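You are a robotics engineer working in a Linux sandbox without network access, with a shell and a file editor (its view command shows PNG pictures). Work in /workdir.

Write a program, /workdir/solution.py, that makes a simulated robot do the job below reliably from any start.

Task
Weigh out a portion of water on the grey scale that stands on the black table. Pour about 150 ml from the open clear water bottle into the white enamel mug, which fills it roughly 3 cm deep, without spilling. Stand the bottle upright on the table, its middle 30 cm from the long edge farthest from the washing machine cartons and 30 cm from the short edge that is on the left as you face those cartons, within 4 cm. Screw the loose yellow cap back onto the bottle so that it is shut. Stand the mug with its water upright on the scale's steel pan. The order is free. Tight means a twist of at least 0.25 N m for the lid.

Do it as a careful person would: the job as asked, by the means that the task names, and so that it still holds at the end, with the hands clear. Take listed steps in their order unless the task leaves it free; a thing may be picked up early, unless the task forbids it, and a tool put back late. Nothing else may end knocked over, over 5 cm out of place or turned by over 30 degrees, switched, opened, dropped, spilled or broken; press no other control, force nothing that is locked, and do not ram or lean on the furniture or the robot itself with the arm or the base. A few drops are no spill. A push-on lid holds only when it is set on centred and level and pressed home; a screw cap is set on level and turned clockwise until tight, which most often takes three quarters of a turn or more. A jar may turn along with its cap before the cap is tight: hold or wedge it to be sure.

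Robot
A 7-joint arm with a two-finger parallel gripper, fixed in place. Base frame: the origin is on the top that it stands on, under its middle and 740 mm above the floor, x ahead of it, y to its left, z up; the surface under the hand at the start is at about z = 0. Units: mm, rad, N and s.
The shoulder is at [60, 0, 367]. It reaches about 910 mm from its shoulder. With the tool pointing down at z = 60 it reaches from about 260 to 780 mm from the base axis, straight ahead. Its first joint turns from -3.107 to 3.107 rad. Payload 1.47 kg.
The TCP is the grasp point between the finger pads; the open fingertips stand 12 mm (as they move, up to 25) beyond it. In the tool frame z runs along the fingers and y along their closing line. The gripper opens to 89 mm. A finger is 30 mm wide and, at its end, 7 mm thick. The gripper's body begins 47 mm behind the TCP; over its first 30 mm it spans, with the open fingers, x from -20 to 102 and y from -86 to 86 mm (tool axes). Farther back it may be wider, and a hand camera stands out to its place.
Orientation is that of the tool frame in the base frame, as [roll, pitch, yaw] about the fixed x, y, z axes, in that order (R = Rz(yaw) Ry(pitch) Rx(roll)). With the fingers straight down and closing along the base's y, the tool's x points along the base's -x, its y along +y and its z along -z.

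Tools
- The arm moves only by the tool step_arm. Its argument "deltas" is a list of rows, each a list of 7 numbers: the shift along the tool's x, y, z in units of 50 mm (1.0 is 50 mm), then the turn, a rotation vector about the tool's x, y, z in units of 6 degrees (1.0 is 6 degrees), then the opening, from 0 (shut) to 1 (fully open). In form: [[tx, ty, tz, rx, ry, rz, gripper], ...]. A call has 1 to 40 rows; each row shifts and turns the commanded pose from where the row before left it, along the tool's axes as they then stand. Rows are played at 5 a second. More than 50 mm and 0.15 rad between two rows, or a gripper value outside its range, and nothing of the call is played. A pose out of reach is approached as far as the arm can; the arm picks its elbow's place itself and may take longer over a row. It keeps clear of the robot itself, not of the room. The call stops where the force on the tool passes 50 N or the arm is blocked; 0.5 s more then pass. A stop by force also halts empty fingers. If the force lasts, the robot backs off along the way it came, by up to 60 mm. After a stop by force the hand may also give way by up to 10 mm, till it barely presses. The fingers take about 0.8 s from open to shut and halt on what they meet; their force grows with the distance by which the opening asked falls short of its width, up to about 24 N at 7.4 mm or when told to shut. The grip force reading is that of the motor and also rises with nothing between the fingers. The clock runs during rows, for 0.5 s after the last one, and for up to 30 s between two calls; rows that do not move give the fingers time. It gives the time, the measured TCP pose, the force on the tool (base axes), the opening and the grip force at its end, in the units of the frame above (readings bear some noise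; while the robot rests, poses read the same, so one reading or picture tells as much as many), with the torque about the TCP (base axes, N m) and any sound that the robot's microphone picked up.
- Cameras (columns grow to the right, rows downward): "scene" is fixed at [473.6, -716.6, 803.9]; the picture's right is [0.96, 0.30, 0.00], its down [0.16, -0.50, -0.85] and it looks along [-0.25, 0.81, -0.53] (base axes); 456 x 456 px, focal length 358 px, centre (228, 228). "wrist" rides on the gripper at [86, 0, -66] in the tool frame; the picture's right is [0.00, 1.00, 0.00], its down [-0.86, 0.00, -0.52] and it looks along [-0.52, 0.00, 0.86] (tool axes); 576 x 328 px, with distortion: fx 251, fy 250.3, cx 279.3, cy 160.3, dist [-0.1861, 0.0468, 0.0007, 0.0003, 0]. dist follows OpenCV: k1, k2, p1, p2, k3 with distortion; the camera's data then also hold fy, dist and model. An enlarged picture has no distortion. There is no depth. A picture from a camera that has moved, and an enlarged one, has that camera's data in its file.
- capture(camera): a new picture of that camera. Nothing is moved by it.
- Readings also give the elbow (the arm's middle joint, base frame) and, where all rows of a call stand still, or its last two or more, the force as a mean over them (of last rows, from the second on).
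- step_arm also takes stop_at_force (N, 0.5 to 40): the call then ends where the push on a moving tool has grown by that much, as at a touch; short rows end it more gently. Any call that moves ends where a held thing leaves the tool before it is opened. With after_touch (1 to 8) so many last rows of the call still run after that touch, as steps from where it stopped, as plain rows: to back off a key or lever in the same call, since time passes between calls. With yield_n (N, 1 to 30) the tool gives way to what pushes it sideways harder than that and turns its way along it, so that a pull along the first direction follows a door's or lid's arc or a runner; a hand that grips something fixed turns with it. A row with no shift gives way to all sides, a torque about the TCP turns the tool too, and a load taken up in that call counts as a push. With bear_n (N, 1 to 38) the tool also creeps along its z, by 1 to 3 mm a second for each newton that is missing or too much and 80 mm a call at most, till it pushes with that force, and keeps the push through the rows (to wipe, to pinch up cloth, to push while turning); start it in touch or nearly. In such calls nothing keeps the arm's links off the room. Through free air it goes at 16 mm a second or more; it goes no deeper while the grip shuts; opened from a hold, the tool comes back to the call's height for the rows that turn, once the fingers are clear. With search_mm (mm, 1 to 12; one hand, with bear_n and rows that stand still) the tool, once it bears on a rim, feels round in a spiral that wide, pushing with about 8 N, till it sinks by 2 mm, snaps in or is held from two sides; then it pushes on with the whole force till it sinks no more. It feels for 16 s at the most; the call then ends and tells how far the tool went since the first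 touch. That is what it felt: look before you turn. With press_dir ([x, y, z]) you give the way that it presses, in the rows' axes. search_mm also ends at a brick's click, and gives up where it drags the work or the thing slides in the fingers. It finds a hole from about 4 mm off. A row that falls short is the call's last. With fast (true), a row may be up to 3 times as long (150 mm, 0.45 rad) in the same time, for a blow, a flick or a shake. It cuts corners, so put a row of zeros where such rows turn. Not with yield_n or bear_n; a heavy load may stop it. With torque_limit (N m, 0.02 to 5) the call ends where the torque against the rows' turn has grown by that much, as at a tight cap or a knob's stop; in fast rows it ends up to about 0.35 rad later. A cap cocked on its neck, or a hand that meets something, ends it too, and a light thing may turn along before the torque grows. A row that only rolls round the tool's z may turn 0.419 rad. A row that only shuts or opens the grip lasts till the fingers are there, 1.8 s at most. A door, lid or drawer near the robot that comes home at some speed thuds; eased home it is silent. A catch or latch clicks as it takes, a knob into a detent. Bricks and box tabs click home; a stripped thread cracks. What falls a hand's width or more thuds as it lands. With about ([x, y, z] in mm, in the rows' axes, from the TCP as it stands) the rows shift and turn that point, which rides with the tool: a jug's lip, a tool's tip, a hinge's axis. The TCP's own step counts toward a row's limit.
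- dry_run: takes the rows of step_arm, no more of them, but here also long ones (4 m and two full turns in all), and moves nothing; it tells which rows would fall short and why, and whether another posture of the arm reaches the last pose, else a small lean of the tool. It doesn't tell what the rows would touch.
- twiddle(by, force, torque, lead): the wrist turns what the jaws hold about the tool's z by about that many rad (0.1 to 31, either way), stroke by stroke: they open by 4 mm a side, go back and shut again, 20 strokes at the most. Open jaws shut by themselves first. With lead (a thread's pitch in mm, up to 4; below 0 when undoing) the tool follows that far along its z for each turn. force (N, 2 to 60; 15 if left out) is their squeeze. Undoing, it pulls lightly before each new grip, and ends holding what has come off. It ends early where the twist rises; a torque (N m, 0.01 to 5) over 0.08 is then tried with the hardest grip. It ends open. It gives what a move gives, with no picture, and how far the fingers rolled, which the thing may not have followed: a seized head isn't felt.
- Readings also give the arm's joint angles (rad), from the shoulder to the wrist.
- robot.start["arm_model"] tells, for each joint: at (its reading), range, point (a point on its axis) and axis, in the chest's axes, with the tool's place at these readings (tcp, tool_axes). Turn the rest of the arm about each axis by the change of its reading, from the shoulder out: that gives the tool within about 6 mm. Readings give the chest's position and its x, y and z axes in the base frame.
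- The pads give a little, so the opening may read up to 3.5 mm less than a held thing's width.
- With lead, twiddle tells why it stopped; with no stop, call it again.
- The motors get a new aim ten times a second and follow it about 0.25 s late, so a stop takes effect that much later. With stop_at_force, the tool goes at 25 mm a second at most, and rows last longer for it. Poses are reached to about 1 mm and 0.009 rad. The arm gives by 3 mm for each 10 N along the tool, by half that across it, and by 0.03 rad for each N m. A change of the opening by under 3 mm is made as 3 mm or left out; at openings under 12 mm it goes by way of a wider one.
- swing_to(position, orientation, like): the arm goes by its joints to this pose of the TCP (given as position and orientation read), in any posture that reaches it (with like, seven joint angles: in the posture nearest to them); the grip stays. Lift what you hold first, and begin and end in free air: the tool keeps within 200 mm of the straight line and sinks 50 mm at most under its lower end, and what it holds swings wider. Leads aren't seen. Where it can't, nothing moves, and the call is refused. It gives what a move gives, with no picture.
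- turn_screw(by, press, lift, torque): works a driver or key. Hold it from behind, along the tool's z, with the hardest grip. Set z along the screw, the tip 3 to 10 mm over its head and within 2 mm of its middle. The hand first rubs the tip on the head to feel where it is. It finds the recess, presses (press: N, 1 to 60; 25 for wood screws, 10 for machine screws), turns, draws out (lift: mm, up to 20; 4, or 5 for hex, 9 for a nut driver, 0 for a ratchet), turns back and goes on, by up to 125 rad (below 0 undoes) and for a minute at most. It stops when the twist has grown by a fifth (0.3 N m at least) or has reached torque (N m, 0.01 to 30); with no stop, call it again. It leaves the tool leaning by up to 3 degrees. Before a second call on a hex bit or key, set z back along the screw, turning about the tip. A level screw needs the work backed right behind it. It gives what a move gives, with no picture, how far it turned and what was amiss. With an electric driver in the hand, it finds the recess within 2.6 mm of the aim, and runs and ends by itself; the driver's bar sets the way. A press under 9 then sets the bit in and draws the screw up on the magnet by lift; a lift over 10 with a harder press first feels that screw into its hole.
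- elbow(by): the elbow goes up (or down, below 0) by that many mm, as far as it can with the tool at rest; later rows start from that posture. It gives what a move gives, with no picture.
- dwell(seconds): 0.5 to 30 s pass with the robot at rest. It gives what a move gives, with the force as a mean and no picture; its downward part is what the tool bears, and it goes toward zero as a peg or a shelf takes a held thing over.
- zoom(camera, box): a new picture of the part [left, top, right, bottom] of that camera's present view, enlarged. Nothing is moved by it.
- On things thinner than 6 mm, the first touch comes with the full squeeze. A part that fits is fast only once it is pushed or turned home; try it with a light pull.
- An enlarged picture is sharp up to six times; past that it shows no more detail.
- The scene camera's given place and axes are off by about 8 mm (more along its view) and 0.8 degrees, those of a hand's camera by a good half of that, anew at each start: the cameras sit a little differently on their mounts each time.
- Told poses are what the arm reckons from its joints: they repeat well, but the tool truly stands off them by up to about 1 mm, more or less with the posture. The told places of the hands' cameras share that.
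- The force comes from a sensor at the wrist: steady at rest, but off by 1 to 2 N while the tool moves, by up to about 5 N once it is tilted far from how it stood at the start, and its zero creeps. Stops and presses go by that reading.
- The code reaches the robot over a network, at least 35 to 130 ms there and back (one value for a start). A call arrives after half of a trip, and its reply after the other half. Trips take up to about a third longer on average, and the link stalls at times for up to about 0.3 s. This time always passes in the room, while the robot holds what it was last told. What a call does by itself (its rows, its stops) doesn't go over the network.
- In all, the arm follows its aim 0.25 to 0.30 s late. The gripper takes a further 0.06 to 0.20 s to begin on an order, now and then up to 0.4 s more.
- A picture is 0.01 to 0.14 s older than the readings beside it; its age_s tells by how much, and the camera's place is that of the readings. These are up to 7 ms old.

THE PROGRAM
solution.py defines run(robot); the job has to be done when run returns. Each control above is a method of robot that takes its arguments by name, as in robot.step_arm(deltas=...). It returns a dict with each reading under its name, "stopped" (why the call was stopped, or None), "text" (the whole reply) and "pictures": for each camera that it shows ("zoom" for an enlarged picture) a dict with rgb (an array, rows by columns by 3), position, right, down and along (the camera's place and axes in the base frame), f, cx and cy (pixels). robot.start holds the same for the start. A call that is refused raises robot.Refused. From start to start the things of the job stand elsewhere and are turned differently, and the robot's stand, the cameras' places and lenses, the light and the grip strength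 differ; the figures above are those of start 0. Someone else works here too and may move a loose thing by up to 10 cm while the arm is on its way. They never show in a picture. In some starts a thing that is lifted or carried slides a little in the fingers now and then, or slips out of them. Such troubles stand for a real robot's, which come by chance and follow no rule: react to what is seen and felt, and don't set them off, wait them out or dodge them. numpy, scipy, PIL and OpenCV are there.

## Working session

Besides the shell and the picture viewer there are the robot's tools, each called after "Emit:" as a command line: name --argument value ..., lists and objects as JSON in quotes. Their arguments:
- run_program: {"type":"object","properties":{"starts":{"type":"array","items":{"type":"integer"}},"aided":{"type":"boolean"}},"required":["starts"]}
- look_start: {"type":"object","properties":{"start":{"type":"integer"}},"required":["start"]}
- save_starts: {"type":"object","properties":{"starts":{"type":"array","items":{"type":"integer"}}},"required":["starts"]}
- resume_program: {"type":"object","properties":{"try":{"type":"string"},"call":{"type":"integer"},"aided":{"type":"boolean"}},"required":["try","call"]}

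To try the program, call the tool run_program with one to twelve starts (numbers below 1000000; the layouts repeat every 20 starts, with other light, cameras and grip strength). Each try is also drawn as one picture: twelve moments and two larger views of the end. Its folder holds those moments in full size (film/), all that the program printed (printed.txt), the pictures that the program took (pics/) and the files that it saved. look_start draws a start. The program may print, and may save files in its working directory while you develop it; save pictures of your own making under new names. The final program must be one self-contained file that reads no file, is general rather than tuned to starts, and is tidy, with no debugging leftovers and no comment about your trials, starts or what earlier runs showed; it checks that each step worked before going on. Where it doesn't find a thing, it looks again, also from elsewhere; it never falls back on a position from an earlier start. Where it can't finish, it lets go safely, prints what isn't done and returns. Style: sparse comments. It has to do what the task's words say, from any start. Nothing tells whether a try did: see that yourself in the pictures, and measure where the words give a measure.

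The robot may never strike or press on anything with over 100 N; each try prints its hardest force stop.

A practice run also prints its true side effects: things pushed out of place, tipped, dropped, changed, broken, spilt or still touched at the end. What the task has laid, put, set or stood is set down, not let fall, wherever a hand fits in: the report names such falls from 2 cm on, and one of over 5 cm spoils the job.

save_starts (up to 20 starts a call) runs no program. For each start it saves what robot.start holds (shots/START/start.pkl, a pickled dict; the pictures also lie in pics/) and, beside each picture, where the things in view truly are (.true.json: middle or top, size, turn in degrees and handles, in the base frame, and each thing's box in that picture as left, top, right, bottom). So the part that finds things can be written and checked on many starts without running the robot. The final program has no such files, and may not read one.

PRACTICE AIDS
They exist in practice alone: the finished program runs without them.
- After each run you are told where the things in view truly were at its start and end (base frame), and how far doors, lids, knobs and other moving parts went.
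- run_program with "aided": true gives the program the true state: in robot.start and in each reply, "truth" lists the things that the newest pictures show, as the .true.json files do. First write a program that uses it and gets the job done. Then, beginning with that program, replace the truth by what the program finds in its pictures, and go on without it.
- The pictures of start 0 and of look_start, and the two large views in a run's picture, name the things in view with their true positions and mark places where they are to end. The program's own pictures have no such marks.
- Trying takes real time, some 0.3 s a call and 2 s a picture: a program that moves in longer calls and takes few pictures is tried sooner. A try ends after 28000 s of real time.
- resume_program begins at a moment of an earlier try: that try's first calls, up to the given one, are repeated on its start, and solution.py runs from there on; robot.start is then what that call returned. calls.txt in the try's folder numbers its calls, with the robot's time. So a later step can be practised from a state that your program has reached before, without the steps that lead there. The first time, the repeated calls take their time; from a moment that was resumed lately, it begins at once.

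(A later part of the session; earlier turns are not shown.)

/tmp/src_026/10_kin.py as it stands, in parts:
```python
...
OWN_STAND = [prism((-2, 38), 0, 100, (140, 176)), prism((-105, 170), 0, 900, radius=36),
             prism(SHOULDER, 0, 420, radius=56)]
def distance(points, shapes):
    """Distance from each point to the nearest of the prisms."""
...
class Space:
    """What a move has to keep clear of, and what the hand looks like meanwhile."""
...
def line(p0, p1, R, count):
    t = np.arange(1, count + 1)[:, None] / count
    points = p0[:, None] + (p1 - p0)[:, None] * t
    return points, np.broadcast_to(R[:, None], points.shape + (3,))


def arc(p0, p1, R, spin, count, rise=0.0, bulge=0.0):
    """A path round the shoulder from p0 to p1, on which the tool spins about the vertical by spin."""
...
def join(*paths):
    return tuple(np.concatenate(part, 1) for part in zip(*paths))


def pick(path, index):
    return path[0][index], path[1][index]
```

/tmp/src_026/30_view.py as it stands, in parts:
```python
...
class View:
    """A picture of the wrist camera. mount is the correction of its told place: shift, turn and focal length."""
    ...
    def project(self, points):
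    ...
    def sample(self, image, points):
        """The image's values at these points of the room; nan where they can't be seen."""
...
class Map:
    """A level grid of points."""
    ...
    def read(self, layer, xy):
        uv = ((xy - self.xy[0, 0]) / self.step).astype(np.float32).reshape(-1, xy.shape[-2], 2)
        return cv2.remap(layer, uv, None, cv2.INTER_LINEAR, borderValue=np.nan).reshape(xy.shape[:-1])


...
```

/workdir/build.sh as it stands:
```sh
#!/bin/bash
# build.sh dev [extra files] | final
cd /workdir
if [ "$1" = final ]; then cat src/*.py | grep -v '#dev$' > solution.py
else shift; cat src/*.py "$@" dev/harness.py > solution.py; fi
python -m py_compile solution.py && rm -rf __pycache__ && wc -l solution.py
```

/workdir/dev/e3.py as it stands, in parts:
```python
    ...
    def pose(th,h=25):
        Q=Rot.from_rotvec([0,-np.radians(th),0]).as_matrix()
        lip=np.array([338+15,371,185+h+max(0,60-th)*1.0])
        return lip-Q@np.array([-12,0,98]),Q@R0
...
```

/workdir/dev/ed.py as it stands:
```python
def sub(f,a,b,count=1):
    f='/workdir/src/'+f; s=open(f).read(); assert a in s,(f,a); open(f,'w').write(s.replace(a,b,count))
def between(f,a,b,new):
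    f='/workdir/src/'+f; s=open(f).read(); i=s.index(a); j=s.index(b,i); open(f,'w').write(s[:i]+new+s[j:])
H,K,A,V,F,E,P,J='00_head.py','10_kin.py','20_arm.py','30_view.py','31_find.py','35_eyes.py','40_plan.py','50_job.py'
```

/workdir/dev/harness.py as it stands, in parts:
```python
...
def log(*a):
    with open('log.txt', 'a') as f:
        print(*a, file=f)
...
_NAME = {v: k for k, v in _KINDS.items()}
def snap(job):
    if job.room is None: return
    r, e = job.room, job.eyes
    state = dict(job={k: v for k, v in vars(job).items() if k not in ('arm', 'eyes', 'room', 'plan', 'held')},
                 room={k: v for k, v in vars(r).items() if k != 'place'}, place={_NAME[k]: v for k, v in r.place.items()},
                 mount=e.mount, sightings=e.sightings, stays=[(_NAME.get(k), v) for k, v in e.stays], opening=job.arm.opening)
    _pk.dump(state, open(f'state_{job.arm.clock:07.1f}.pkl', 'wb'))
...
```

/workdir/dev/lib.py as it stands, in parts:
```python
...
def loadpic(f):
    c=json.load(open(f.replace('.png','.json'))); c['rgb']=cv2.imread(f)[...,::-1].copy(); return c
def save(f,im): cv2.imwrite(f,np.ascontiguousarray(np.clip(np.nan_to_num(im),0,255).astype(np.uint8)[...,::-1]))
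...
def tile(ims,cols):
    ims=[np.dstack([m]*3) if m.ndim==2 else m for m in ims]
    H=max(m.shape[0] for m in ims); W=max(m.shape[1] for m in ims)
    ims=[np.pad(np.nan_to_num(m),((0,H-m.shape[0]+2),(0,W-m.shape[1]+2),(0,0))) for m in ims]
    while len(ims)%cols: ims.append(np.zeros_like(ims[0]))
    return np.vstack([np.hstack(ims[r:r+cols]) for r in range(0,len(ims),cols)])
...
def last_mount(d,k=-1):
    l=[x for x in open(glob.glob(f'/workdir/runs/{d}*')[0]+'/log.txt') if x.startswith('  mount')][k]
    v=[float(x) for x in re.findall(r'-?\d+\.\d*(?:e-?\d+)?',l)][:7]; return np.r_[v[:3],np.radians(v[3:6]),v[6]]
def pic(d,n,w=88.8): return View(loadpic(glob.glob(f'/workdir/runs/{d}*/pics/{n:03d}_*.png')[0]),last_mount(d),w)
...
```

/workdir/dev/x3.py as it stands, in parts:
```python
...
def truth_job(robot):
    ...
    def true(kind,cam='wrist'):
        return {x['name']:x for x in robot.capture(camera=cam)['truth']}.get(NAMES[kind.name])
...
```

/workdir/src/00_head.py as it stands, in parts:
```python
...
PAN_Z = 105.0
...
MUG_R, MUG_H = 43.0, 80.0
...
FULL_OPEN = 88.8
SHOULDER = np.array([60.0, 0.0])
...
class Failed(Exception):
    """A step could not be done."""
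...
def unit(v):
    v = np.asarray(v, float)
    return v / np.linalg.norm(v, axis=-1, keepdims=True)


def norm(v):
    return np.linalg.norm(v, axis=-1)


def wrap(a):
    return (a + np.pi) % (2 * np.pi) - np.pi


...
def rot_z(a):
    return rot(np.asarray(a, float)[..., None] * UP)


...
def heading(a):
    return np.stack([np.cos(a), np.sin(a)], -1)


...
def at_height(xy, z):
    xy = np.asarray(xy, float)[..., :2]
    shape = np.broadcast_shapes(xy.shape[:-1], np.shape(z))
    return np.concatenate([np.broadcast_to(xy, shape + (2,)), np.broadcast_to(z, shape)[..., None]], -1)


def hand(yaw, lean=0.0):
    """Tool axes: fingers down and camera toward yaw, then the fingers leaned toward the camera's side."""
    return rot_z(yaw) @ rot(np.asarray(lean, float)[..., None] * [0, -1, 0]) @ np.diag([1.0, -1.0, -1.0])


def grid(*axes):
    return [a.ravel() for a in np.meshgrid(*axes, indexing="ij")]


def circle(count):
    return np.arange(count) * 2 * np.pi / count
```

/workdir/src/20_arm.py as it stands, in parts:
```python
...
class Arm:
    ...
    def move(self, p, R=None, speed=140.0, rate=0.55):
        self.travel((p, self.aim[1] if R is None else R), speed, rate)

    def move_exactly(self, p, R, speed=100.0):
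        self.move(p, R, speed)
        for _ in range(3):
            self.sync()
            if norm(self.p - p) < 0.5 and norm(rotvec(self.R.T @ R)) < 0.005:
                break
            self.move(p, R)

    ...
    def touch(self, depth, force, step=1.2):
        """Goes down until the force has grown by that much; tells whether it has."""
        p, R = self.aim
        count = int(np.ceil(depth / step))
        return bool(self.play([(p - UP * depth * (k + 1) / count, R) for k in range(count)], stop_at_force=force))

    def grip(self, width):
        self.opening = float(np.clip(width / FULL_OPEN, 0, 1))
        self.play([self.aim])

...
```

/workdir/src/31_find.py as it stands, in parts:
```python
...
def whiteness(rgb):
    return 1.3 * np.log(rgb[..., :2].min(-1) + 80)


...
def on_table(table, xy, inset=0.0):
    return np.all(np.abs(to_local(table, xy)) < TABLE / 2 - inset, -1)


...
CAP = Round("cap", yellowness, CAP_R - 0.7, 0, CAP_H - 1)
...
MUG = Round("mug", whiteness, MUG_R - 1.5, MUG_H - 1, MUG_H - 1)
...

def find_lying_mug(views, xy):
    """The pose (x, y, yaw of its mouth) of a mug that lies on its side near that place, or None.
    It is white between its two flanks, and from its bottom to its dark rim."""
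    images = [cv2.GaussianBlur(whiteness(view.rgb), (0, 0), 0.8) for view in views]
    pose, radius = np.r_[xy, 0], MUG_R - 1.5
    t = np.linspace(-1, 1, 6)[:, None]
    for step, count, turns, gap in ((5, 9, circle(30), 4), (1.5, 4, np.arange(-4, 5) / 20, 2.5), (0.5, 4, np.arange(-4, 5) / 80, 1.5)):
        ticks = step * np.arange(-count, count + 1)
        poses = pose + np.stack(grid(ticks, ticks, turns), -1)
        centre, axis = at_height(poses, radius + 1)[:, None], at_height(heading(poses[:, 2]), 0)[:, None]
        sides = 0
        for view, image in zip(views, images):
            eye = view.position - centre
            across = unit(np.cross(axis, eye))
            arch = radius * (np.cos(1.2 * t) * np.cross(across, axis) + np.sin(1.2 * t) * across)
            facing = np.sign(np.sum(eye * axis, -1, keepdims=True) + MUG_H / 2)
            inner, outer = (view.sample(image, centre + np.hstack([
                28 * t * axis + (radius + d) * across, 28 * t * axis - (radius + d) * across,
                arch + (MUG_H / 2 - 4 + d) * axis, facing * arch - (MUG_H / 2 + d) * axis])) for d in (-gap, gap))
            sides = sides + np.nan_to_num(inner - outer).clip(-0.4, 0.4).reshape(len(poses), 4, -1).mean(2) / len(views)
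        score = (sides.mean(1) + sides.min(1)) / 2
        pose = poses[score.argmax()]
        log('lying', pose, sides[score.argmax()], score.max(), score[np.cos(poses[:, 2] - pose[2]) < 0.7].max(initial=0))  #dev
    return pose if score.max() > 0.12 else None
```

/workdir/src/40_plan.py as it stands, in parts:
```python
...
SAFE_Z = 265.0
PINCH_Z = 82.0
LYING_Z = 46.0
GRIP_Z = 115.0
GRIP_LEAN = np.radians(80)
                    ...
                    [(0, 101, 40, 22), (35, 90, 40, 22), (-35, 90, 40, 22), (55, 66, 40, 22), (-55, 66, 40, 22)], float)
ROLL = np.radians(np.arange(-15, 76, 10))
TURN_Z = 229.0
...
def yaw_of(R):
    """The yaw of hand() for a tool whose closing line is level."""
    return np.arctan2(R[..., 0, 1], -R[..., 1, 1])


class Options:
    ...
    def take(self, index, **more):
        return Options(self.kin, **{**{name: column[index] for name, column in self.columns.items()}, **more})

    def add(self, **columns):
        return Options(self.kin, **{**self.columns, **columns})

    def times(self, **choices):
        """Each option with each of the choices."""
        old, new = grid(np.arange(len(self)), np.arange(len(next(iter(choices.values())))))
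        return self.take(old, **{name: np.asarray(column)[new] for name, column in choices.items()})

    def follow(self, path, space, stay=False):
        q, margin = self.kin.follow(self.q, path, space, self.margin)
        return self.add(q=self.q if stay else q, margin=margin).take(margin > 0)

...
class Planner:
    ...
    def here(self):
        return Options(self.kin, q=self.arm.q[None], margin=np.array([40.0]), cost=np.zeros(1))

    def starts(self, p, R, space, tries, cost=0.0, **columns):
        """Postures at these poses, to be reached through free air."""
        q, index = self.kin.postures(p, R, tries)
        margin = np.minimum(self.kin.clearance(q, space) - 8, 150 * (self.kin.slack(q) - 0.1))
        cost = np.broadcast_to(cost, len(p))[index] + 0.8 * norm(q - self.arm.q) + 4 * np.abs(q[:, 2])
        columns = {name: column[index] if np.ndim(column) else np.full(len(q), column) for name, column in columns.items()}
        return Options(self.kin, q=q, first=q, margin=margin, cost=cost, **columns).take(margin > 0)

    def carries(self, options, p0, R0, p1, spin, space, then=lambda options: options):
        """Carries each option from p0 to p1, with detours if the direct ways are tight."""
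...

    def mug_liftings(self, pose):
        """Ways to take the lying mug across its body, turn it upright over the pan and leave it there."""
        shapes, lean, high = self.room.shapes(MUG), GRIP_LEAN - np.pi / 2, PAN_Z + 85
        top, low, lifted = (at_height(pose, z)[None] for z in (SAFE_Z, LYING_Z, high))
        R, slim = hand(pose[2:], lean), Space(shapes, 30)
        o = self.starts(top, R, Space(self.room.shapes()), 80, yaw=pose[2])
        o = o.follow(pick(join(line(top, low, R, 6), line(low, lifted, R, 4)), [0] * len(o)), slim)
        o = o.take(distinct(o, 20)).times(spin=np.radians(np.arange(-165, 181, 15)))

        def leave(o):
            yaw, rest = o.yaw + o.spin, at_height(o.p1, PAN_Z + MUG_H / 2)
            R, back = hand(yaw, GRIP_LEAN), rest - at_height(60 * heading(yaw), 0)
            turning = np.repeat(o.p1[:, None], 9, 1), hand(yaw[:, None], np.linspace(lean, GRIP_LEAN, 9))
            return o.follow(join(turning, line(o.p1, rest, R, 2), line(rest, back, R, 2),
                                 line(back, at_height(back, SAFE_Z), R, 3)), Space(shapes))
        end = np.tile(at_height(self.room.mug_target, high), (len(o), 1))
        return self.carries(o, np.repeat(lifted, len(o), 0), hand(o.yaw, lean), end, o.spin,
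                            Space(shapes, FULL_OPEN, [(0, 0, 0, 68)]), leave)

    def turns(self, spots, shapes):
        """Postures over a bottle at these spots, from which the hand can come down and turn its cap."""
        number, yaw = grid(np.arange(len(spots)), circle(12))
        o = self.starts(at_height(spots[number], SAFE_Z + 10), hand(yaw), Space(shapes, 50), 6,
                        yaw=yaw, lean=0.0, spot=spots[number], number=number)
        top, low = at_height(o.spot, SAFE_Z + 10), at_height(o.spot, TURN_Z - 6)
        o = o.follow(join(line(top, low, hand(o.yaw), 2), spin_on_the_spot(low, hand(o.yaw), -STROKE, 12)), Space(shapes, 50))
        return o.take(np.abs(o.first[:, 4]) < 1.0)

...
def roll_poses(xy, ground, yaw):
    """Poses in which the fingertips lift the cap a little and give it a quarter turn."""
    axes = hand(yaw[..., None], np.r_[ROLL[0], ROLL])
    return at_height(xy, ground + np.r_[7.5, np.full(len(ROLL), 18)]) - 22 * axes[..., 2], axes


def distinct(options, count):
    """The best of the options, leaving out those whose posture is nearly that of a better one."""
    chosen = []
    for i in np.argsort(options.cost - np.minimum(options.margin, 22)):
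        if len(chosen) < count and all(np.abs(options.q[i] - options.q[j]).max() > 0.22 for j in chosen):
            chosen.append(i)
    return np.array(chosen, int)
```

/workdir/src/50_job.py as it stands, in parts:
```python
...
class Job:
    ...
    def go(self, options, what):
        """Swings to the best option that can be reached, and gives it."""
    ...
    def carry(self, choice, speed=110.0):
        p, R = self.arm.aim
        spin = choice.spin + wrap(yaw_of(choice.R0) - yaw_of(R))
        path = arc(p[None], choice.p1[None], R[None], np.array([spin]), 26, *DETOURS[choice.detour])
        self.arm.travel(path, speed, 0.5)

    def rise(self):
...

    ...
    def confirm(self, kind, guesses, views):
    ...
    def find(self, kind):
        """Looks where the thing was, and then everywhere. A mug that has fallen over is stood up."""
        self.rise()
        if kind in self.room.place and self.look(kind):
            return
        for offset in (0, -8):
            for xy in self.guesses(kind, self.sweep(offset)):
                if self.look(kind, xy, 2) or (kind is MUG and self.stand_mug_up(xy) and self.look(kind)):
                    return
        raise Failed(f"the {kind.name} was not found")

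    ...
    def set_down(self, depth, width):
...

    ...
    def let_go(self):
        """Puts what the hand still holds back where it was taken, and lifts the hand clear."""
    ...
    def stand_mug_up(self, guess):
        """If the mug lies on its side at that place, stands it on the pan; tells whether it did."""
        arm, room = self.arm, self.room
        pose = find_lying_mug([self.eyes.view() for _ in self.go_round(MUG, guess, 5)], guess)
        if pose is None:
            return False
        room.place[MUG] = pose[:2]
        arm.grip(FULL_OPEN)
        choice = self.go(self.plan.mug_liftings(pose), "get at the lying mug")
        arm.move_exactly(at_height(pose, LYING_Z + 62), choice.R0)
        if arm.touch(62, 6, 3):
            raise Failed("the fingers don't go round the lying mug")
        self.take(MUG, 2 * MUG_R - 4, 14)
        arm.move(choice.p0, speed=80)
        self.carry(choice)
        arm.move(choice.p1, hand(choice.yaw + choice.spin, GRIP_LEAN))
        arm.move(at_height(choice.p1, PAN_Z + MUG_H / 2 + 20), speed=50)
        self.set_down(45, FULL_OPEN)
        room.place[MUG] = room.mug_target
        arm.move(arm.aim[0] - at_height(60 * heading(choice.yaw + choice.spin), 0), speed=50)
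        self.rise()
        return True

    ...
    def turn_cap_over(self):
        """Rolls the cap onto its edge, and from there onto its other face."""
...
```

Emit:
run_program --starts '[0,2]' --aided true

```text
start 0: the program ran to its end; ended at 79 s after 67 calls; force stops 0; side effects: none; picture: runs/037_start0/film.png
truly, at the start (base frame, mm): water bottle middle [573.0, 250.0, 107.0], turned -31.0 degrees; enamel mug middle [370.0, 77.0, 40.0], turned 83.0 degrees; shop scale pan top [250.0, 407.0, 105.0], turned 0.0 degrees; lid middle [490.0, 120.0, 7.0], turned 180.0 degrees
truly, at the end (base frame, mm): water bottle middle [573.0, 250.0, 107.0], turned -31.0 degrees; enamel mug middle [653.0, 80.0, 40.0], turned -47.0 degrees; shop scale pan top [250.0, 407.0, 105.0], turned 0.0 degrees; lid middle [490.0, 120.0, 7.0], turned 180.0 degrees; shop scale tare button middle [310.0, 243.0, 64.0], slid to -0.0 (shut 0.0, open 2.0)
truly, parts that move: shop scale tare button slides from 0 (shut) to 2 (open) mm: -0 at the start, -0 to -0 on the way, -0 at the end
ap(job)
                                        ~~~~^^^^^
  File "solution.py", line 2150, in snap
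    _pk.dump(state, open(f'state_{job.arm.clock:07.1f}.pkl', 'wb'))
    ~~~~~~~~^^^^^^^^^^^^^^^^^^^^^^^^^^^^^^^^^^^^^^^^^^^^^^^^^^^^^^^
AttributeError: Can't get local object 'truth_job.<locals>.true'

start 2: the program ran to its end; ended at 59 s after 56 calls; force stops 0; side effects: mug is still touched; picture: runs/037_start2/film.png
truly, at the start (base frame, mm): water bottle middle [405.0, -42.0, 107.0], turned 59.0 degrees; enamel mug middle [515.0, -381.0, 40.0], turned -9.0 degrees; shop scale pan top [192.0, -450.0, 105.0], turned 90.0 degrees; shop scale middle [212.0, -450.0, 210.0], turned 90.0 degrees; shop scale tare button middle [356.0, -390.0, 64.0], slid to -0.0 (shut 0.0, open 2.0)
truly, at the end (base frame, mm): enamel mug middle [508.0, -377.0, 179.0], turned -8.0 degrees; shop scale pan top [192.0, -450.0, 105.0], turned 90.0 degrees; shop scale tare button middle [356.0, -390.0, 64.0], slid to -0.0 (shut 0.0, open 2.0); lid middle [430.0, -210.0, 7.0], turned -90.0 degrees; shop scale middle [212.0, -450.0, 210.0], turned 90.0 degrees
truly, parts that move: shop scale tare button slides from 0 (shut) to 2 (open) mm: -0 at the start, -0 to -0 on the way, -0 at the end
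   ~~~^^^^^^^^^
  File "solution.py", line 2107, in lay
    c=o.take(int(np.flatnonzero(o.margin>8)[0])); job.carry(c); arm.move(c.p1,hand(yaw_of(R0)+c.spin,1.3)); arm.move(at_height(c.p1,75))
                 ~~~~~~~~~~~~~~~~~~~~~~~~~~^^^
IndexError: index 0 is out of bounds for axis 0 with size 0
```

```bash
cd /workdir; for r in 037_start0 037_start2; do grep -vE "^(  mount|locate|  there|handle)" runs/$r/log.txt | cut -c1-170 | head -12; done
```

```text
TROUBLE the arm finds no posture to get at the cap
TRUE cap1 ([490.0, 120.0, 7.0], 0, 180.0) 29
gripped mug 8.9 [0.24 0.38 0.9 ] [ 0.2  -0.17 -0.03]
    165.1376146788991
held mug 8.4 167 [-0.05  0.    0.  ]
    stop: stopped in row 9: the force on the tool changed by as much as was asked; the commanded pose now lies on the ro [608.6  60.   68.3]
down mug True [608.5  60.   68.3] [0.02 0.64 0.79] 7.9 0.0
TRUE laid ([653.0, 80.0, 40.0], 0, -47.0) 78
Traceback (most recent call last):
  File "solution.py", line 2139, in run
    _run(robot)
    ~~~~^^^^^^^
TROUBLE the arm finds no posture to get at the cap
TRUE cap1 ([430.0, -210.0, 7.0], 0, -90.0) 28
gripped mug 8.7 [ 0.37 -0.19  0.82] [-0.14 -0.24  0.01]
    196.73802242609585
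held mug 8.7 196 [-0.02  0.06 -0.01]
Traceback (most recent call last):
  File "solution.py", line 2139, in run
    _run(robot)
    ~~~~^^^^^^^
  File "solution.py", line 2118, in run
    lay(job,rng); tell(job,MUG,'laid'); snap(job)
    ~~~^^^^^^^^^
```

```bash
cd /workdir; cat > /tmp/e.py <<'EOF'
exec(open('/workdir/dev/ed.py').read())
sub(P,"np.arange(-15, 76, 10)","np.arange(-27, 64, 10)")
sub(P,"np.r_[7.5, np.full(len(ROLL), 18)]) - 22 * axes[..., 2], axes","np.r_[7.3, np.full(len(ROLL), 19.5)]) - axes @ [4, 0, 23.5], axes")
sub(P,"LYING_Z = 46.0\n","LYING_Z, LYING_HOLD = 48.0, 50.0\nRIGHTING = np.radians(np.arange(-15, 76, 10))\n")
between(P,"    def mug_liftings(","    def turns(",'''    def mug_liftings(self, xy, yaw):
        """Ways to take the lying mug across its body at xy, turn it upright over the pan and leave it there."""
        shapes, high = self.room.shapes(MUG), PAN_Z + 95
        top, low, lifted = (at_height(xy, z)[None] for z in (SAFE_Z, LYING_Z, high))
        R = hand(yaw, RIGHTING[:1])
        o = self.starts(top, R, Space(self.room.shapes()), 80, yaw=yaw)
        o = o.follow(pick(join(line(top, low, R, 6), line(low, lifted, R, 4)), [0] * len(o)), Space(shapes, 30))
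        o = o.take(distinct(o, 20)).times(spin=np.radians(np.arange(-165, 181, 15)))

        def leave(o):
            axes, rest = hand((yaw + o.spin)[:, None], RIGHTING), at_height(o.p1, PAN_Z + LYING_HOLD)
            R, back = axes[:, -1], rest - 60 * axes[:, -1, :, 2]
            return o.follow(join((np.repeat(o.p1[:, None], len(RIGHTING), 1), axes), line(o.p1, rest, R, 2),
                                 line(rest, back, R, 2), line(back, at_height(back, SAFE_Z), R, 3)), Space(shapes))
        end = at_height(self.room.mug_target, np.full(len(o), high))
        return self.carries(o, np.repeat(lifted, len(o), 0), np.repeat(R, len(o), 0), end, o.spin,
                            Space(shapes, FULL_OPEN, [(0, 0, 0, 72)]), leave)

''')
between(J,"        room.place[MUG] = pose[:2]\n","        self.rise()\n        return True",'''        room.place[MUG], yaw = pose[:2], pose[2]
        xy = pose[:2] + (LYING_HOLD - MUG_H / 2) * heading(yaw)
        arm.grip(FULL_OPEN)
        choice = self.go(self.plan.mug_liftings(xy, yaw), "get at the lying mug")
        arm.move_exactly(at_height(xy, LYING_Z + 60), choice.R0)
        if arm.touch(60, 6, 3):
            raise Failed("the fingers don't go round the lying mug")
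        self.take(MUG, 2 * MUG_R - 4, 14)
        arm.move(choice.p0, speed=80)
        self.carry(choice)
        arm.move(choice.p1, hand(yaw + choice.spin, RIGHTING[-1]))
        arm.move(at_height(choice.p1, PAN_Z + LYING_HOLD + 20), speed=50)
        self.set_down(45, FULL_OPEN)
        room.place[MUG] = room.mug_target
        arm.move(arm.aim[0] - 60 * arm.aim[1][:, 2], speed=50)
''')
EOF
python /tmp/e.py; cat > dev/x5.py <<'EOF'

def real_job(robot):
    job=truth_job(robot)
    del job.see, job.gone, job.check_grip
    job.confirm(CAP,[job.room.place[CAP]],[])
    return job
def lay(job,rng):
    arm,room=job.arm,job.room
    job.find(MUG); xy=room.place[MUG]; arm.grip(FULL_OPEN); L=np.radians(62)
    yaw=room.handle+np.radians([55,-55,45,-45]); low=np.tile(at_height(xy,52),(4,1)); R=hand(yaw,L); back=low-60*R[:,:,2]
    o=job.plan.starts(at_height(back,SAFE_Z),R,Space(room.shapes()),40,yaw=yaw,n=np.arange(4),back=back)
    up=at_height(low,170)
    o=o.follow(pick(join(line(at_height(back,SAFE_Z),back,R,6),line(back,low,R,3),line(low,up,R,3),(np.repeat(up[:,None],9,1),hand(yaw[:,None],np.linspace(L,L-np.pi/2,9)))),o.n),Space(room.shapes(MUG)))
    c=job.go(o,'lay'); arm.move(c.back); arm.move_exactly(low[0],hand(c.yaw,L),30); job.take(MUG,82,14)
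    arm.move(up[0]); arm.move(up[0],hand(c.yaw,L-np.pi/2)); p0,R0=arm.aim
    spots=Map(xy,160,40).xy.reshape(-1,2); r=norm(spots-SHOULDER)
    spots=spots[on_table(room.table,spots,100)&(r>240)&(r<680)&(distance(at_height(spots,5),room.shapes(MUG)+OWN_STAND)>75)]
    n,spin=grid(np.arange(len(spots)),np.radians(np.arange(-170,171,20))); k=rng.permutation(len(n))[:300]
    o=job.plan.here().times(p1=at_height(spots[n[k]],170),spin=spin[k]); o=o.add(p0=np.tile(p0,(len(o),1)),R0=np.tile(R0,(len(o),1,1)),detour=np.zeros(len(o),int))
    o=o.follow(arc(o.p0,o.p1,o.R0,o.spin,26),Space(room.shapes(MUG),FULL_OPEN,[(0,0,0,72)]))
    o=o.follow(line(o.p1,at_height(o.p1,45),rot_z(o.spin)@o.R0,5),Space(room.shapes(MUG)))
    c=o.take(0); job.carry(c); arm.move(at_height(c.p1,70))
    job.set_down(40,FULL_OPEN); job.rise(); arm.rest(3); log('mouth',np.degrees(wrap(yaw_of(arm.R))),wrap(yaw_of(arm.R)),c.p1)
def tell(job,kind,tag):
    x=job.true(kind) or job.true(kind,'scene'); log('TRUE',tag,x and (x['centre'],x['tilt'],x['yaw']),round(job.arm.clock))
def snap(job): pass
def run(robot):
    job=real_job(robot); rng=np.random.default_rng(int(abs(job.arm.p[0])*1000))
    try:
        job.turn_cap_over(); tell(job,CAP,'cap1')
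    except Failed as t:
        log('TROUBLE', t); job.let_go(); tell(job,CAP,'cap1')
    try:
        lay(job,rng); tell(job,MUG,'laid')
        job.find(MUG); tell(job,MUG,'after')
    except Failed as t:
        log('TROUBLE', t); job.let_go()
EOF
sed -i "s/^def snap(job):\$/def snap(job):\n    if hasattr(job, 'true'): return/" dev/harness.py; ./build.sh dev dev/rooms.py dev/x3.py dev/x5.py
```

```text
2161 solution.py
```

Emit:
run_program --starts '[0,2]' --aided true

```text
start 0: the program ran to its end; ended at 114 s after 95 calls; force stops 0; side effects: mug tipped; picture: runs/038_start0/film.png
truly, at the start (base frame, mm): water bottle middle [573.0, 250.0, 107.0], turned -31.0 degrees; enamel mug middle [370.0, 77.0, 40.0], turned 83.0 degrees; shop scale pan top [250.0, 407.0, 105.0], turned 0.0 degrees; lid middle [490.0, 120.0, 7.0], turned 180.0 degrees
truly, at the end (base frame, mm): water bottle middle [573.0, 250.0, 107.0], turned -31.0 degrees; enamel mug middle [297.0, 116.0, 35.0], turned 61.0 degrees; shop scale pan top [250.0, 407.0, 105.0], turned 0.0 degrees; shop scale tare button middle [310.0, 243.0, 64.0], slid to -0.0 (shut 0.0, open 2.0); lid middle [493.0, 111.0, 7.0], turned -159.0 degrees; shop scale middle [250.0, 387.0, 210.0], turned 0.0 degrees
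truly, parts that move: shop scale tare button slides from 0 (shut) to 2 (open) mm: -0 at the start, -0 to -0 on the way, -0 at the end

start 2: the program ran to its end; ended at 89 s after 77 calls; force stops 0; side effects: none; picture: runs/038_start2/film.png
truly, at the start (base frame, mm): water bottle middle [405.0, -42.0, 107.0], turned 59.0 degrees; enamel mug middle [515.0, -381.0, 40.0], turned -9.0 degrees; shop scale pan top [192.0, -450.0, 105.0], turned 90.0 degrees; shop scale middle [212.0, -450.0, 210.0], turned 90.0 degrees; shop scale tare button middle [356.0, -390.0, 64.0], slid to -0.0 (shut 0.0, open 2.0)
truly, at the end (base frame, mm): water bottle middle [405.0, -42.0, 107.0], turned 59.0 degrees; enamel mug middle [515.0, -381.0, 40.0], turned -9.0 degrees; shop scale pan top [192.0, -450.0, 105.0], turned 90.0 degrees; shop scale tare button middle [356.0, -390.0, 64.0], slid to -0.0 (shut 0.0, open 2.0); lid middle [438.0, -210.0, 7.0], turned -91.0 degrees; shop scale middle [212.0, -450.0, 210.0], turned 90.0 degrees
truly, parts that move: shop scale tare button slides from 0 (shut) to 2 (open) mm: -0 at the start, -0 to -0 on the way, -0 at the end
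```

```bash
cd /workdir; for r in runs/038_*; do echo == $r; grep -vE "^(  mount|locate|  there|handle)" $r/log.txt | cut -c1-170 | head -32; done
```

```text
== runs/038_start0
roll 31.2 [487.9 126.1  29.9]
roll 31.2 [487.6 126.   29.7]
TRUE cap1 ([493.0, 111.0, 7.0], 180, -159.0) 75
gripped mug 81.6 [ 0.16  0.59 -0.15] [-0.1  -0.11  0.  ]
    1352.7013251783894
held mug 81.6 1352 [-0.08 -0.07 -0.04]
    stop: stopped in row 6: the held thing left the tool; the commanded pose is now the measured one [366.6  61.1 166.9]
TROUBLE stopped in row 6: the held thing left the tool; the commanded pose is now the measured one
== runs/038_start2
roll 31.5 [ 421.7 -209.4   29.9]
roll 31.2 [ 421.6 -209.9   29.7]
TRUE cap1 ([438.0, -210.0, 7.0], 180, -91.0) 82
TROUBLE the arm finds no posture to lay
```

```bash
cd /workdir; python - <<'EOF'
s=open('dev/x5.py').read()
s=s.replace("yaw=room.handle+np.radians([55,-55,45,-45]); low=np.tile(at_height(xy,52),(4,1));","yaw=room.handle+np.radians([55,-55,45,-45,20,-20,0]); low=at_height(xy-3*heading(yaw),60);").replace("n=np.arange(4)","n=np.arange(7)")
s=s.replace("low[0]","low[c.n]").replace("up[0]","up[c.n]")
s=s.replace('''        lay(job,rng); tell(job,MUG,'laid')
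''','''        try: lay(job,rng)
        except Failed as t: log('staging', t); job.let_go()
        tell(job,MUG,'laid')
''')
s=s.replace("        job.turn_cap_over(); tell(job,CAP,'cap1')","        if FLIP: job.turn_cap_over(); tell(job,CAP,'cap1')")
open('dev/x5.py','w').write(s+'FLIP=False\n')
EOF
./build.sh dev dev/rooms.py dev/x3.py dev/x5.py
```

```text
2164 solution.py
```

Emit:
run_program --starts '[0,1,3]' --aided true

```text
start 0: the program ran to its end; ended at 251 s after 196 calls; force stops 0; side effects: none; picture: runs/039_start0/film.png
truly, at the start (base frame, mm): water bottle middle [573.0, 250.0, 107.0], turned -31.0 degrees; enamel mug middle [370.0, 77.0, 40.0], turned 83.0 degrees; shop scale pan top [250.0, 407.0, 105.0], turned 0.0 degrees; lid middle [490.0, 120.0, 7.0], turned 180.0 degrees
truly, at the end (base frame, mm): water bottle middle [573.0, 250.0, 107.0], turned -31.0 degrees; enamel mug middle [254.0, 412.0, 145.0], turned 78.0 degrees; shop scale pan top [250.0, 407.0, 105.0], turned 0.0 degrees; shop scale middle [250.0, 387.0, 210.0], turned 0.0 degrees; shop scale tare button middle [310.0, 243.0, 64.0], slid to -0.0 (shut 0.0, open 2.0); lid middle [490.0, 120.0, 7.0], turned 180.0 degrees
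truly, parts that move: shop scale tare button slides from 0 (shut) to 2 (open) mm: -0 at the start, -0 to -0 on the way, -0 at the end

start 1: the program ran to its end; ended at 170 s after 153 calls; force stops 0; side effects: mug tipped; picture: runs/039_start1/film.png
truly, at the start (base frame, mm): water bottle middle [659.0, 149.0, 107.0], turned -25.0 degrees; enamel mug middle [299.0, 123.0, 40.0], turned 64.0 degrees; shop scale pan top [200.0, 445.0, 105.0], turned 0.0 degrees; lid middle [440.0, 120.0, 7.0], turned 180.0 degrees
truly, at the end (base frame, mm): water bottle middle [659.0, 149.0, 107.0], turned -25.0 degrees; enamel mug middle [238.0, -85.0, 33.0], turned -62.0 degrees; packing table top [200.0, 295.0, 0.0], turned 180.0 degrees; shop scale pan top [200.0, 445.0, 105.0], turned 0.0 degrees; lid middle [440.0, 120.0, 7.0], turned 180.0 degrees; shop scale tare button middle [260.0, 281.0, 64.0], slid to -0.0 (shut 0.0, open 2.0)
truly, parts that move: shop scale tare button slides from 0 (shut) to 2 (open) mm: -0 at the start, -0 to -0 on the way, -0 at the end

start 3: the program ran to its end; ended at 258 s after 196 calls; force stops 0; side effects: none; picture: runs/039_start3/film.png
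truly, at the start (base frame, mm): water bottle middle [630.0, -14.0, 107.0], turned -99.0 degrees; enamel mug middle [300.0, 79.0, 40.0], turned 77.0 degrees; shop scale pan top [250.0, 450.0, 105.0], turned 0.0 degrees; shop scale tare button middle [310.0, 286.0, 64.0], slid to -0.0 (shut 0.0, open 2.0); shop scale middle [250.0, 430.0, 210.0], turned 0.0 degrees
truly, at the end (base frame, mm): water bottle middle [630.0, -14.0, 107.0], turned -99.0 degrees; enamel mug middle [262.0, 417.0, 145.0], turned -74.0 degrees; packing table top [250.0, 245.0, 0.0], turned 180.0 degrees; shop scale pan top [250.0, 450.0, 105.0], turned 0.0 degrees; shop scale middle [250.0, 430.0, 210.0], turned 0.0 degrees; shop scale tare button middle [310.0, 286.0, 64.0], slid to -0.0 (shut 0.0, open 2.0)
truly, parts that move: shop scale tare button slides from 0 (shut) to 2 (open) mm: -0 at the start, -0 to -0 on the way, -0 at the end; orange gun brake knob turns from 0 (shut) to 180 (open) degrees: 0 at the start, 0 to 0 on the way, 0 at the end; orange gun hub turns from 0 (shut) to 360 (open) degrees: -0 at the start, -0 to -0 on the way, -0 at the end
```

```bash
cd /workdir; for r in runs/039_*; do echo == $r; grep -vE "^(  mount|locate|  there|handle)" $r/log.txt | cut -c1-170 | head -32; done
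```

```text
== runs/039_start0
gripped mug 81.6 [ 0.11 -0.13  0.01] [-0.05 -0.04  0.  ]
    131.49847094801225
held mug 81.6 134 [-0.09 -0.07 -0.03]
    stop: stopped in row 9: the force on the tool changed by as much as was asked; the commanded pose now lies on the ro [487.4  21.1  63. ]
down mug True [487.3  21.1  63. ] [ 0.4  -0.65  0.36] 81.6 0.0
mouth 175.90900655307433 3.070191348263428 [487.78  20.91 170.  ]
TRUE laid ([506.0, 31.0, 34.0], 88, 78.0) 78
guesses mug [([508.0, 24.0], 0.42), ([-184.0, 344.0], 0.17), ([-247.0, 81.0], 0.14), ([-262.0, 124.0], 0.13)]
lying [503.    18.5    2.93] [0.31 0.38 0.37 0.32] 0.3302228 0.30595312
lying [501.5   17.     2.88] [0.32 0.38 0.31 0.31] 0.31795377 0.0
lying [502.    19.     2.92] [0.25 0.39 0.25 0.25] 0.26895458 0.0
gripped mug 81.6 [-0.03  0.06  0.22] [0.01 0.   0.  ]
    171.25382262996945
held mug 81.6 171 [0.03 0.01 0.  ]
    stop: stopped in row 16: the force on the tool changed by as much as was asked; the commanded pose now lies on the r [254.5 394.  158. ]
down mug True [254.5 394.  158. ] [-0.87  0.82 -0.12] 81.6 0.0
TRUE after ([254.0, 412.0, 145.0], 0, 78.0) 251
== runs/039_start1
gripped mug 82.0 [ 0.16  0.06 -0.02] [-0.14 -0.04  0.01]
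    159.02140672782878
held mug 82.0 150 [-0.21 -0.04  0.04]
    stop: stopped in row 5: the held thing left the tool; the commanded pose is now the measured one [294.  106.9 169.4]
staging stopped in row 5: the held thing left the tool; the commanded pose is now the measured one
TRUE laid ([238.0, -85.0, 33.0], 88, -62.0) 60
guesses mug [([239.0, -76.0], 0.38), ([-224.0, 206.0], 0.16), ([-236.0, 386.0], 0.16), ([-236.0, 334.0], 0.12)]
lying [234.   -76.5    3.77] [0.39 0.25 0.28 0.28] 0.2771788 0.2488158
lying [232.5  -75.     3.62] [0.4  0.27 0.34 0.32] 0.2985528 0.0
lying [232.   -74.5    3.64] [0.37 0.25 0.25 0.28] 0.2692855 0.0
TROUBLE the arm finds no posture to get at the lying mug
== runs/039_start3
gripped mug 81.6 [-0.07 -0.31  0.01] [-0.02 -0.01  0.14]
    173.29255861365957
held mug 81.6 170 [-0.03  0.    0.15]
    stop: stopped in row 3: the force on the tool changed by as much as was asked; the commanded pose now lies on the ro [460.4 -13.1  71.8]
down mug True [460.3 -12.9  71.8] [ 0.48 -0.37 -0.23] 80.4 0.0
mouth -54.6388099507534 -0.9536271330120876 [456.05 -14.42 170.  ]
TRUE laid ([444.0, -6.0, 35.0], 88, -154.0) 82
guesses mug [([456.0, 4.0], 0.47), ([-190.0, 257.0], 0.2), ([-192.0, 390.0], 0.18), ([-174.0, 214.0], 0.13), ([135.0, 389.0], 0.06)]
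lying [455.5   -0.5    5.03] [0.37 0.37 0.28 0.28] 0.30043858 0.2682703
lying [455.5   -0.5    5.13] [0.33 0.39 0.33 0.28] 0.30615306 0.0
lying [455.5   -1.     5.13] [0.29 0.39 0.26 0.26] 0.27956012 0.0
gripped mug 81.6 [ 0.04 -0.08  0.24] [-0.03  0.    0.01]
    149.84709480122325
held mug 81.6 149 [-0.07  0.    0.02]
    stop: stopped in row 16: the force on the tool changed by as much as was asked; the commanded pose now lies on the r [250.4 434.7 158.2]
down mug True [250.4 434.7 158.2] [-0.16  1.42  0.46] 80.0 0.0
TRUE after ([262.0, 417.0, 145.0], 0, -74.0) 257
```

```bash
cd /workdir; cat > dev/t18.py <<'EOF'
exec(open('/workdir/dev/lib.py').read())
ims=[]
for d,pose in (('039_start0',[502,19,2.92]),('039_start1',[232,-74.5,3.64]),('039_start3',[455.5,-1,5.13])):
    fs=sorted(glob.glob(f'/workdir/runs/{d}/pics/*_wrist.png'),key=lambda f:int(f.split('/')[-1].split('_')[0]))
    fs=fs[-5:] if d[-1]=='1' else fs[-6:-1]
    m=last_mount(d); c=at_height(np.array(pose),42.5); a=at_height(heading(pose[2]),0); print(d)
    for f in fs:
        v=View(loadpic(f),m,88); eye=v.position-c; across=unit(np.cross(a,eye)); out=np.cross(across,a); w=whiteness(v.rgb)
        s=np.sign(eye@a)
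        prof=v.sample(w,c+41.5*out+s*np.arange(20,60,2.5)[:,None]*a)
        print('  cos %.2f'%(unit(eye)@a),prof.round(1))
        uv=v.project(c).astype(int); x,y=np.clip(uv,70,[506,258]); ims.append(cv2.resize(v.rgb[y-70:y+70,x-70:x+70],(200,200)))
save('/tmp/m.png',tile(ims,5))
EOF
python dev/t18.py
```

```text
039_start0
  cos -0.42 [7.4 7.4 7.4 7.4 7.4 7.4 7.4 7.4 7.5 7.2 7.  7.  7.  7.  7.  6.9]
  cos 0.01 [7.4 7.5 7.4 7.4 7.4 7.3 6.6 6.2 5.7 5.7 5.7 5.7 5.8 5.7 5.7 5.8]
  cos 0.52 [7.4 7.4 7.4 7.4 7.4 6.9 6.7 6.  6.  6.  6.  6.  6.  6.  6.  6. ]
  cos 0.07 [7.4 7.4 7.4 7.4 7.4 6.9 6.3 5.8 5.7 5.7 5.7 5.7 5.7 5.7 5.7 5.7]
  cos 0.63 [nan nan nan nan nan nan nan nan nan nan nan nan nan nan nan 6.2]
039_start1
  cos -0.03 [7.3 7.3 7.3 7.3 7.3 7.3 7.3 7.3 7.3 6.1 6.  6.  6.  6.  6.  5.9]
  cos -0.49 [7.2 7.2 7.2 7.2 7.2 7.2 7.2 7.3 7.3 7.3 7.1 7.  7.  7.  7.  7. ]
  cos -0.01 [7.3 7.3 7.3 7.3 7.3 7.3 7.3 7.4 7.  6.2 6.3 6.3 6.3 6.3 6.4 6.4]
  cos 0.31 [7.4 7.4 7.4 7.3 7.3 7.3 6.4 6.2 5.9 5.9 5.9 5.9 5.9 5.9 5.7 5.7]
  cos -0.34 [7.1 7.1 7.1 7.1 7.2 7.2 7.2 7.1 7.3 6.9 6.8 6.8 6.8 6.6 6.6 5.8]
039_start3
  cos 0.44 [7.3 7.3 7.3 7.3 7.3 6.5 6.6 5.8 5.9 5.9 6.  6.  6.  6.1 6.3 6.5]
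  cos 0.10 [7.4 7.4 7.4 7.4 7.4 7.3 6.2 6.2 6.3 6.3 6.3 6.4 6.4 6.4 6.4 6.3]
  cos -0.06 [7.1 7.1 7.  7.  6.8 6.7 6.7 6.6 6.5 5.9 5.7 5.8 5.7 5.7 5.7 5.7]
  cos 0.04 [6.9 6.9 7.  6.9 6.9 6.9 6.3 5.8 6.5 6.5 6.6 6.5 6.5 6.5 6.5 6.5]
  cos -0.83 [nan nan nan nan nan nan nan nan nan nan nan nan nan nan nan nan]
```

View /tmp/m.png

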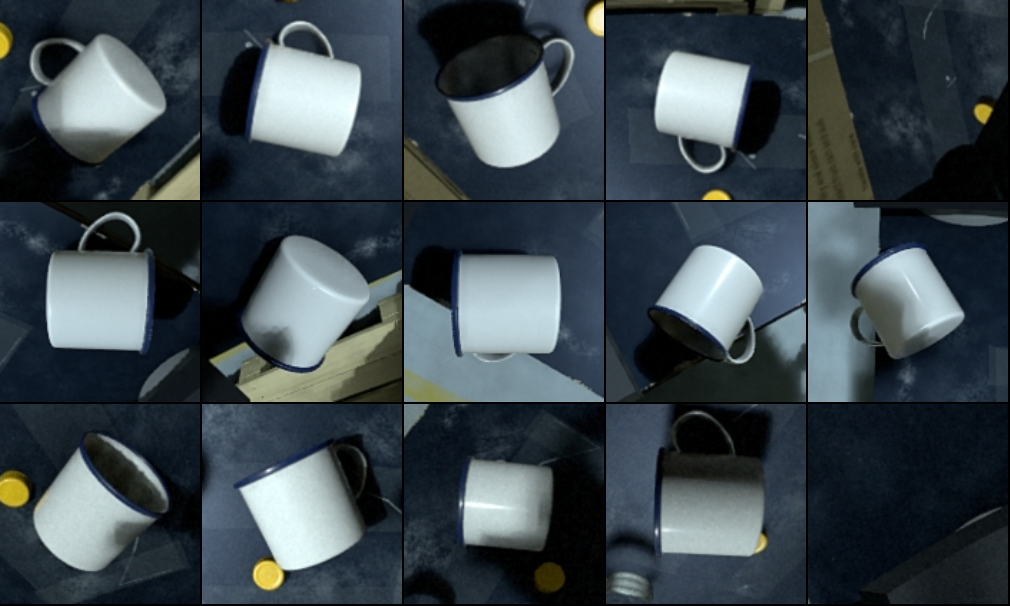

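```bash
cd /workdir; sed -i 's/\.clip(-0.4, 0.4)\.reshape(len(poses)/.clip(-0.9, 0.9).reshape(len(poses)/; s/return pose if score.max() > 0.12 else None/return pose if score.max() > 0.2 else None/' src/31_find.py; cat > dev/t19.py <<'EOF'
exec(open('/workdir/dev/lib.py').read())
def fs(d): return sorted(glob.glob(f'/workdir/runs/{d}/pics/*_wrist.png'),key=lambda f:int(f.split('/')[-1].split('_')[0]))
for d,xy,sl in (('039_start0',[508,24],slice(-7,-2)),('039_start1',[239,-76],slice(-5,None)),('039_start3',[456,4],slice(-7,-2)),('036_start9',[540,40],slice(0,5)),('036_start9',[480,-60],slice(0,5))):
    m=last_mount(d if d[:3]!='036' else '030_start9'); print(d,find_lying_mug([View(loadpic(f),m,88) for f in fs(d)[sl]],np.array(xy,float)))
d='030_start9'
for ns in ((158,165,171),(171,226,233),(233,306,313),(313,319,363)): print(ns,find_lying_mug([pic(d,n,44) for n in ns],np.array([594,20.])))
EOF
python dev/t19.py | grep -vE " 0.0$"
```

```text
lying [503.    19.     2.93] [0.58 0.77 0.71 0.53] 0.5909518 0.55410993
039_start0 [502.5   18.5    2.89]
lying [234.   -76.     3.77] [0.81 0.46 0.57 0.51] 0.52202845 0.44003567
039_start1 [233.   -75.     3.66]
lying [456.    -1.     5.03] [0.58 0.76 0.5  0.49] 0.5399456 0.5181517
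039_start3 [456.    -0.5    5.14]
lying [530.    55.     3.77] [0.28 0.21 0.32 0.3 ] 0.2447786 0.23559372
036_start9 None
lying [440.   -65.     1.88] [0.06 0.08 0.16 0.07] 0.07740259 0.07263481
036_start9 None
lying [589.    15.     3.14] [0.52 0.26 0.35 0.37] 0.31477064 0.28175354
(158, 165, 171) [590.5  16.5   3.1]
lying [589.    15.     3.14] [0.6  0.31 0.5  0.61] 0.40973237 0.4081985
(171, 226, 233) [591.5  17.    3.1]
lying [594.  15.   0.] [0.41 0.69 0.76 0.64] 0.51545966 0.4856106
(233, 306, 313) [595.    16.5   -0.05]
lying [594.  15.   0.] [0.24 0.41 0.62 0.36] 0.32295245 0.29320294
(313, 319, 363) [595.5   16.    -0.05]
```

```bash
cd /workdir; cat > /tmp/e.py <<'EOF'
exec(open('/workdir/dev/ed.py').read())
s=open('/workdir/src/31_find.py').read()
s=s[:s.index('\n\ndef find_lying_mug')]
s+='''

def find_lying_mug(views, xy):
    """The pose (x, y, yaw of its mouth) of a mug that lies on its side near that place, or None.
    It is white between its two flanks and from its bottom to its rim, and its mouth is dark."""
    images = [cv2.GaussianBlur(whiteness(view.rgb), (0, 0), 0.8) for view in views]
    pose, radius, half = np.r_[xy, 0], MUG_R - 1.5, MUG_H / 2
    t = np.linspace(-1, 1, 6)[:, None]
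    for step, count, turns, gap in ((5, 9, circle(30), 4), (1.5, 4, np.arange(-4, 5) / 20, 2.5),
                                    (0.5, 4, np.arange(-4, 5) / 80, 1.5)):
        ticks = step * np.arange(-count, count + 1)
        poses = pose + np.stack(grid(ticks, ticks, turns), -1)
        centre, axis = at_height(poses, radius + 1)[:, None], at_height(heading(poses[:, 2]), 0)[:, None]
        sides = ends = 0
        for view, image in zip(views, images):
            across = unit(np.cross(axis, view.position - centre))
            arch = radius * (np.cos(1.2 * t) * np.cross(across, axis) + np.sin(1.2 * t) * across)
            slant = np.sum(unit(view.position - centre) * axis, -1, keepdims=True)
            inner, outer = (view.sample(image, centre + np.hstack([
                28 * t * axis + (radius + d) * across, 28 * t * axis - (radius + d) * across,
                (half - 4 + d) * axis + arch, -(half + d) * axis + np.sign(slant + 0.1) * arch])) for d in (-gap, gap))
            sides += np.nan_to_num(inner - outer).clip(-0.9, 0.9).reshape(len(poses), 4, -1).mean(2) / len(views)
            face, wall = view.sample(image, centre + half * np.sign(slant) * axis * [[1], [0]]).T
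            ends += np.nan_to_num(wall - face - 0.8).clip(-0.4, 0.4) * np.where(np.abs(slant) > 0.25, slant, 0).ravel()
        score = (sides.mean(1) + sides.min(1)) / 2
        best = np.argmax(score + 0.5 * ends)
        pose = poses[best]
        log('lying', pose, sides[best], ends[best], (score + ends / 2)[best], (score + ends / 2)[np.cos(poses[:, 2] - pose[2]) < 0.7].max(initial=0))  #dev
    return pose if score[best] > 0.2 else None
'''
open('/workdir/src/31_find.py','w').write(s)
EOF
python /tmp/e.py; python dev/t19.py | grep -vE " 0.0$"
```

```text
lying [503.    19.     2.93] [0.58 0.77 0.71 0.58] 0.3765576423850475 0.8072016508205144 0.5178913746929185
039_start0 [502.5   18.5    2.89]
lying [234.   -76.     3.77] [0.81 0.46 0.57 0.51] 0.46401457421143644 0.7540357333032279 0.45669551740130515
039_start1 [233.   -75.     3.66]
lying [456.     4.     1.88] [0.7  0.59 0.49 0.46] 0.040183697587025335 0.5281551651387275 0.5265338124219322
039_start3 [454.5   3.    2. ]
lying [525.    55.     3.56] [0.22 0.23 0.22 0.27] 0.2688516589899402 0.3588149951348474 0.3073964081880503
036_start9 None
lying [ 495.   -105.      4.61] [-0.01  0.01 -0.    0.02] 1.0280276163901259 0.5097444080492044 0.48862072157992786
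036_start9 None
lying [604.    20.     5.86] [0.17 0.14 0.1  0.28] 0.46111237092959945 0.3671589448260668 0.3533436412464965
(158, 165, 171) None
lying [589.    15.     3.14] [0.6  0.31 0.5  0.61] 0.03970632370896231 0.42958553342316097 0.39798081545853276
(171, 226, 233) [591.   17.    3.1]
lying [594.  15.   0.] [0.41 0.69 0.76 0.64] 0.0 0.5154596567153931 0.48561060428619385
(233, 306, 313) [595.    16.5   -0.05]
lying [594.  15.   0.] [0.24 0.41 0.62 0.36] 0.359944271196453 0.5029245849199733 0.30584631864893186
(313, 319, 363) None
```

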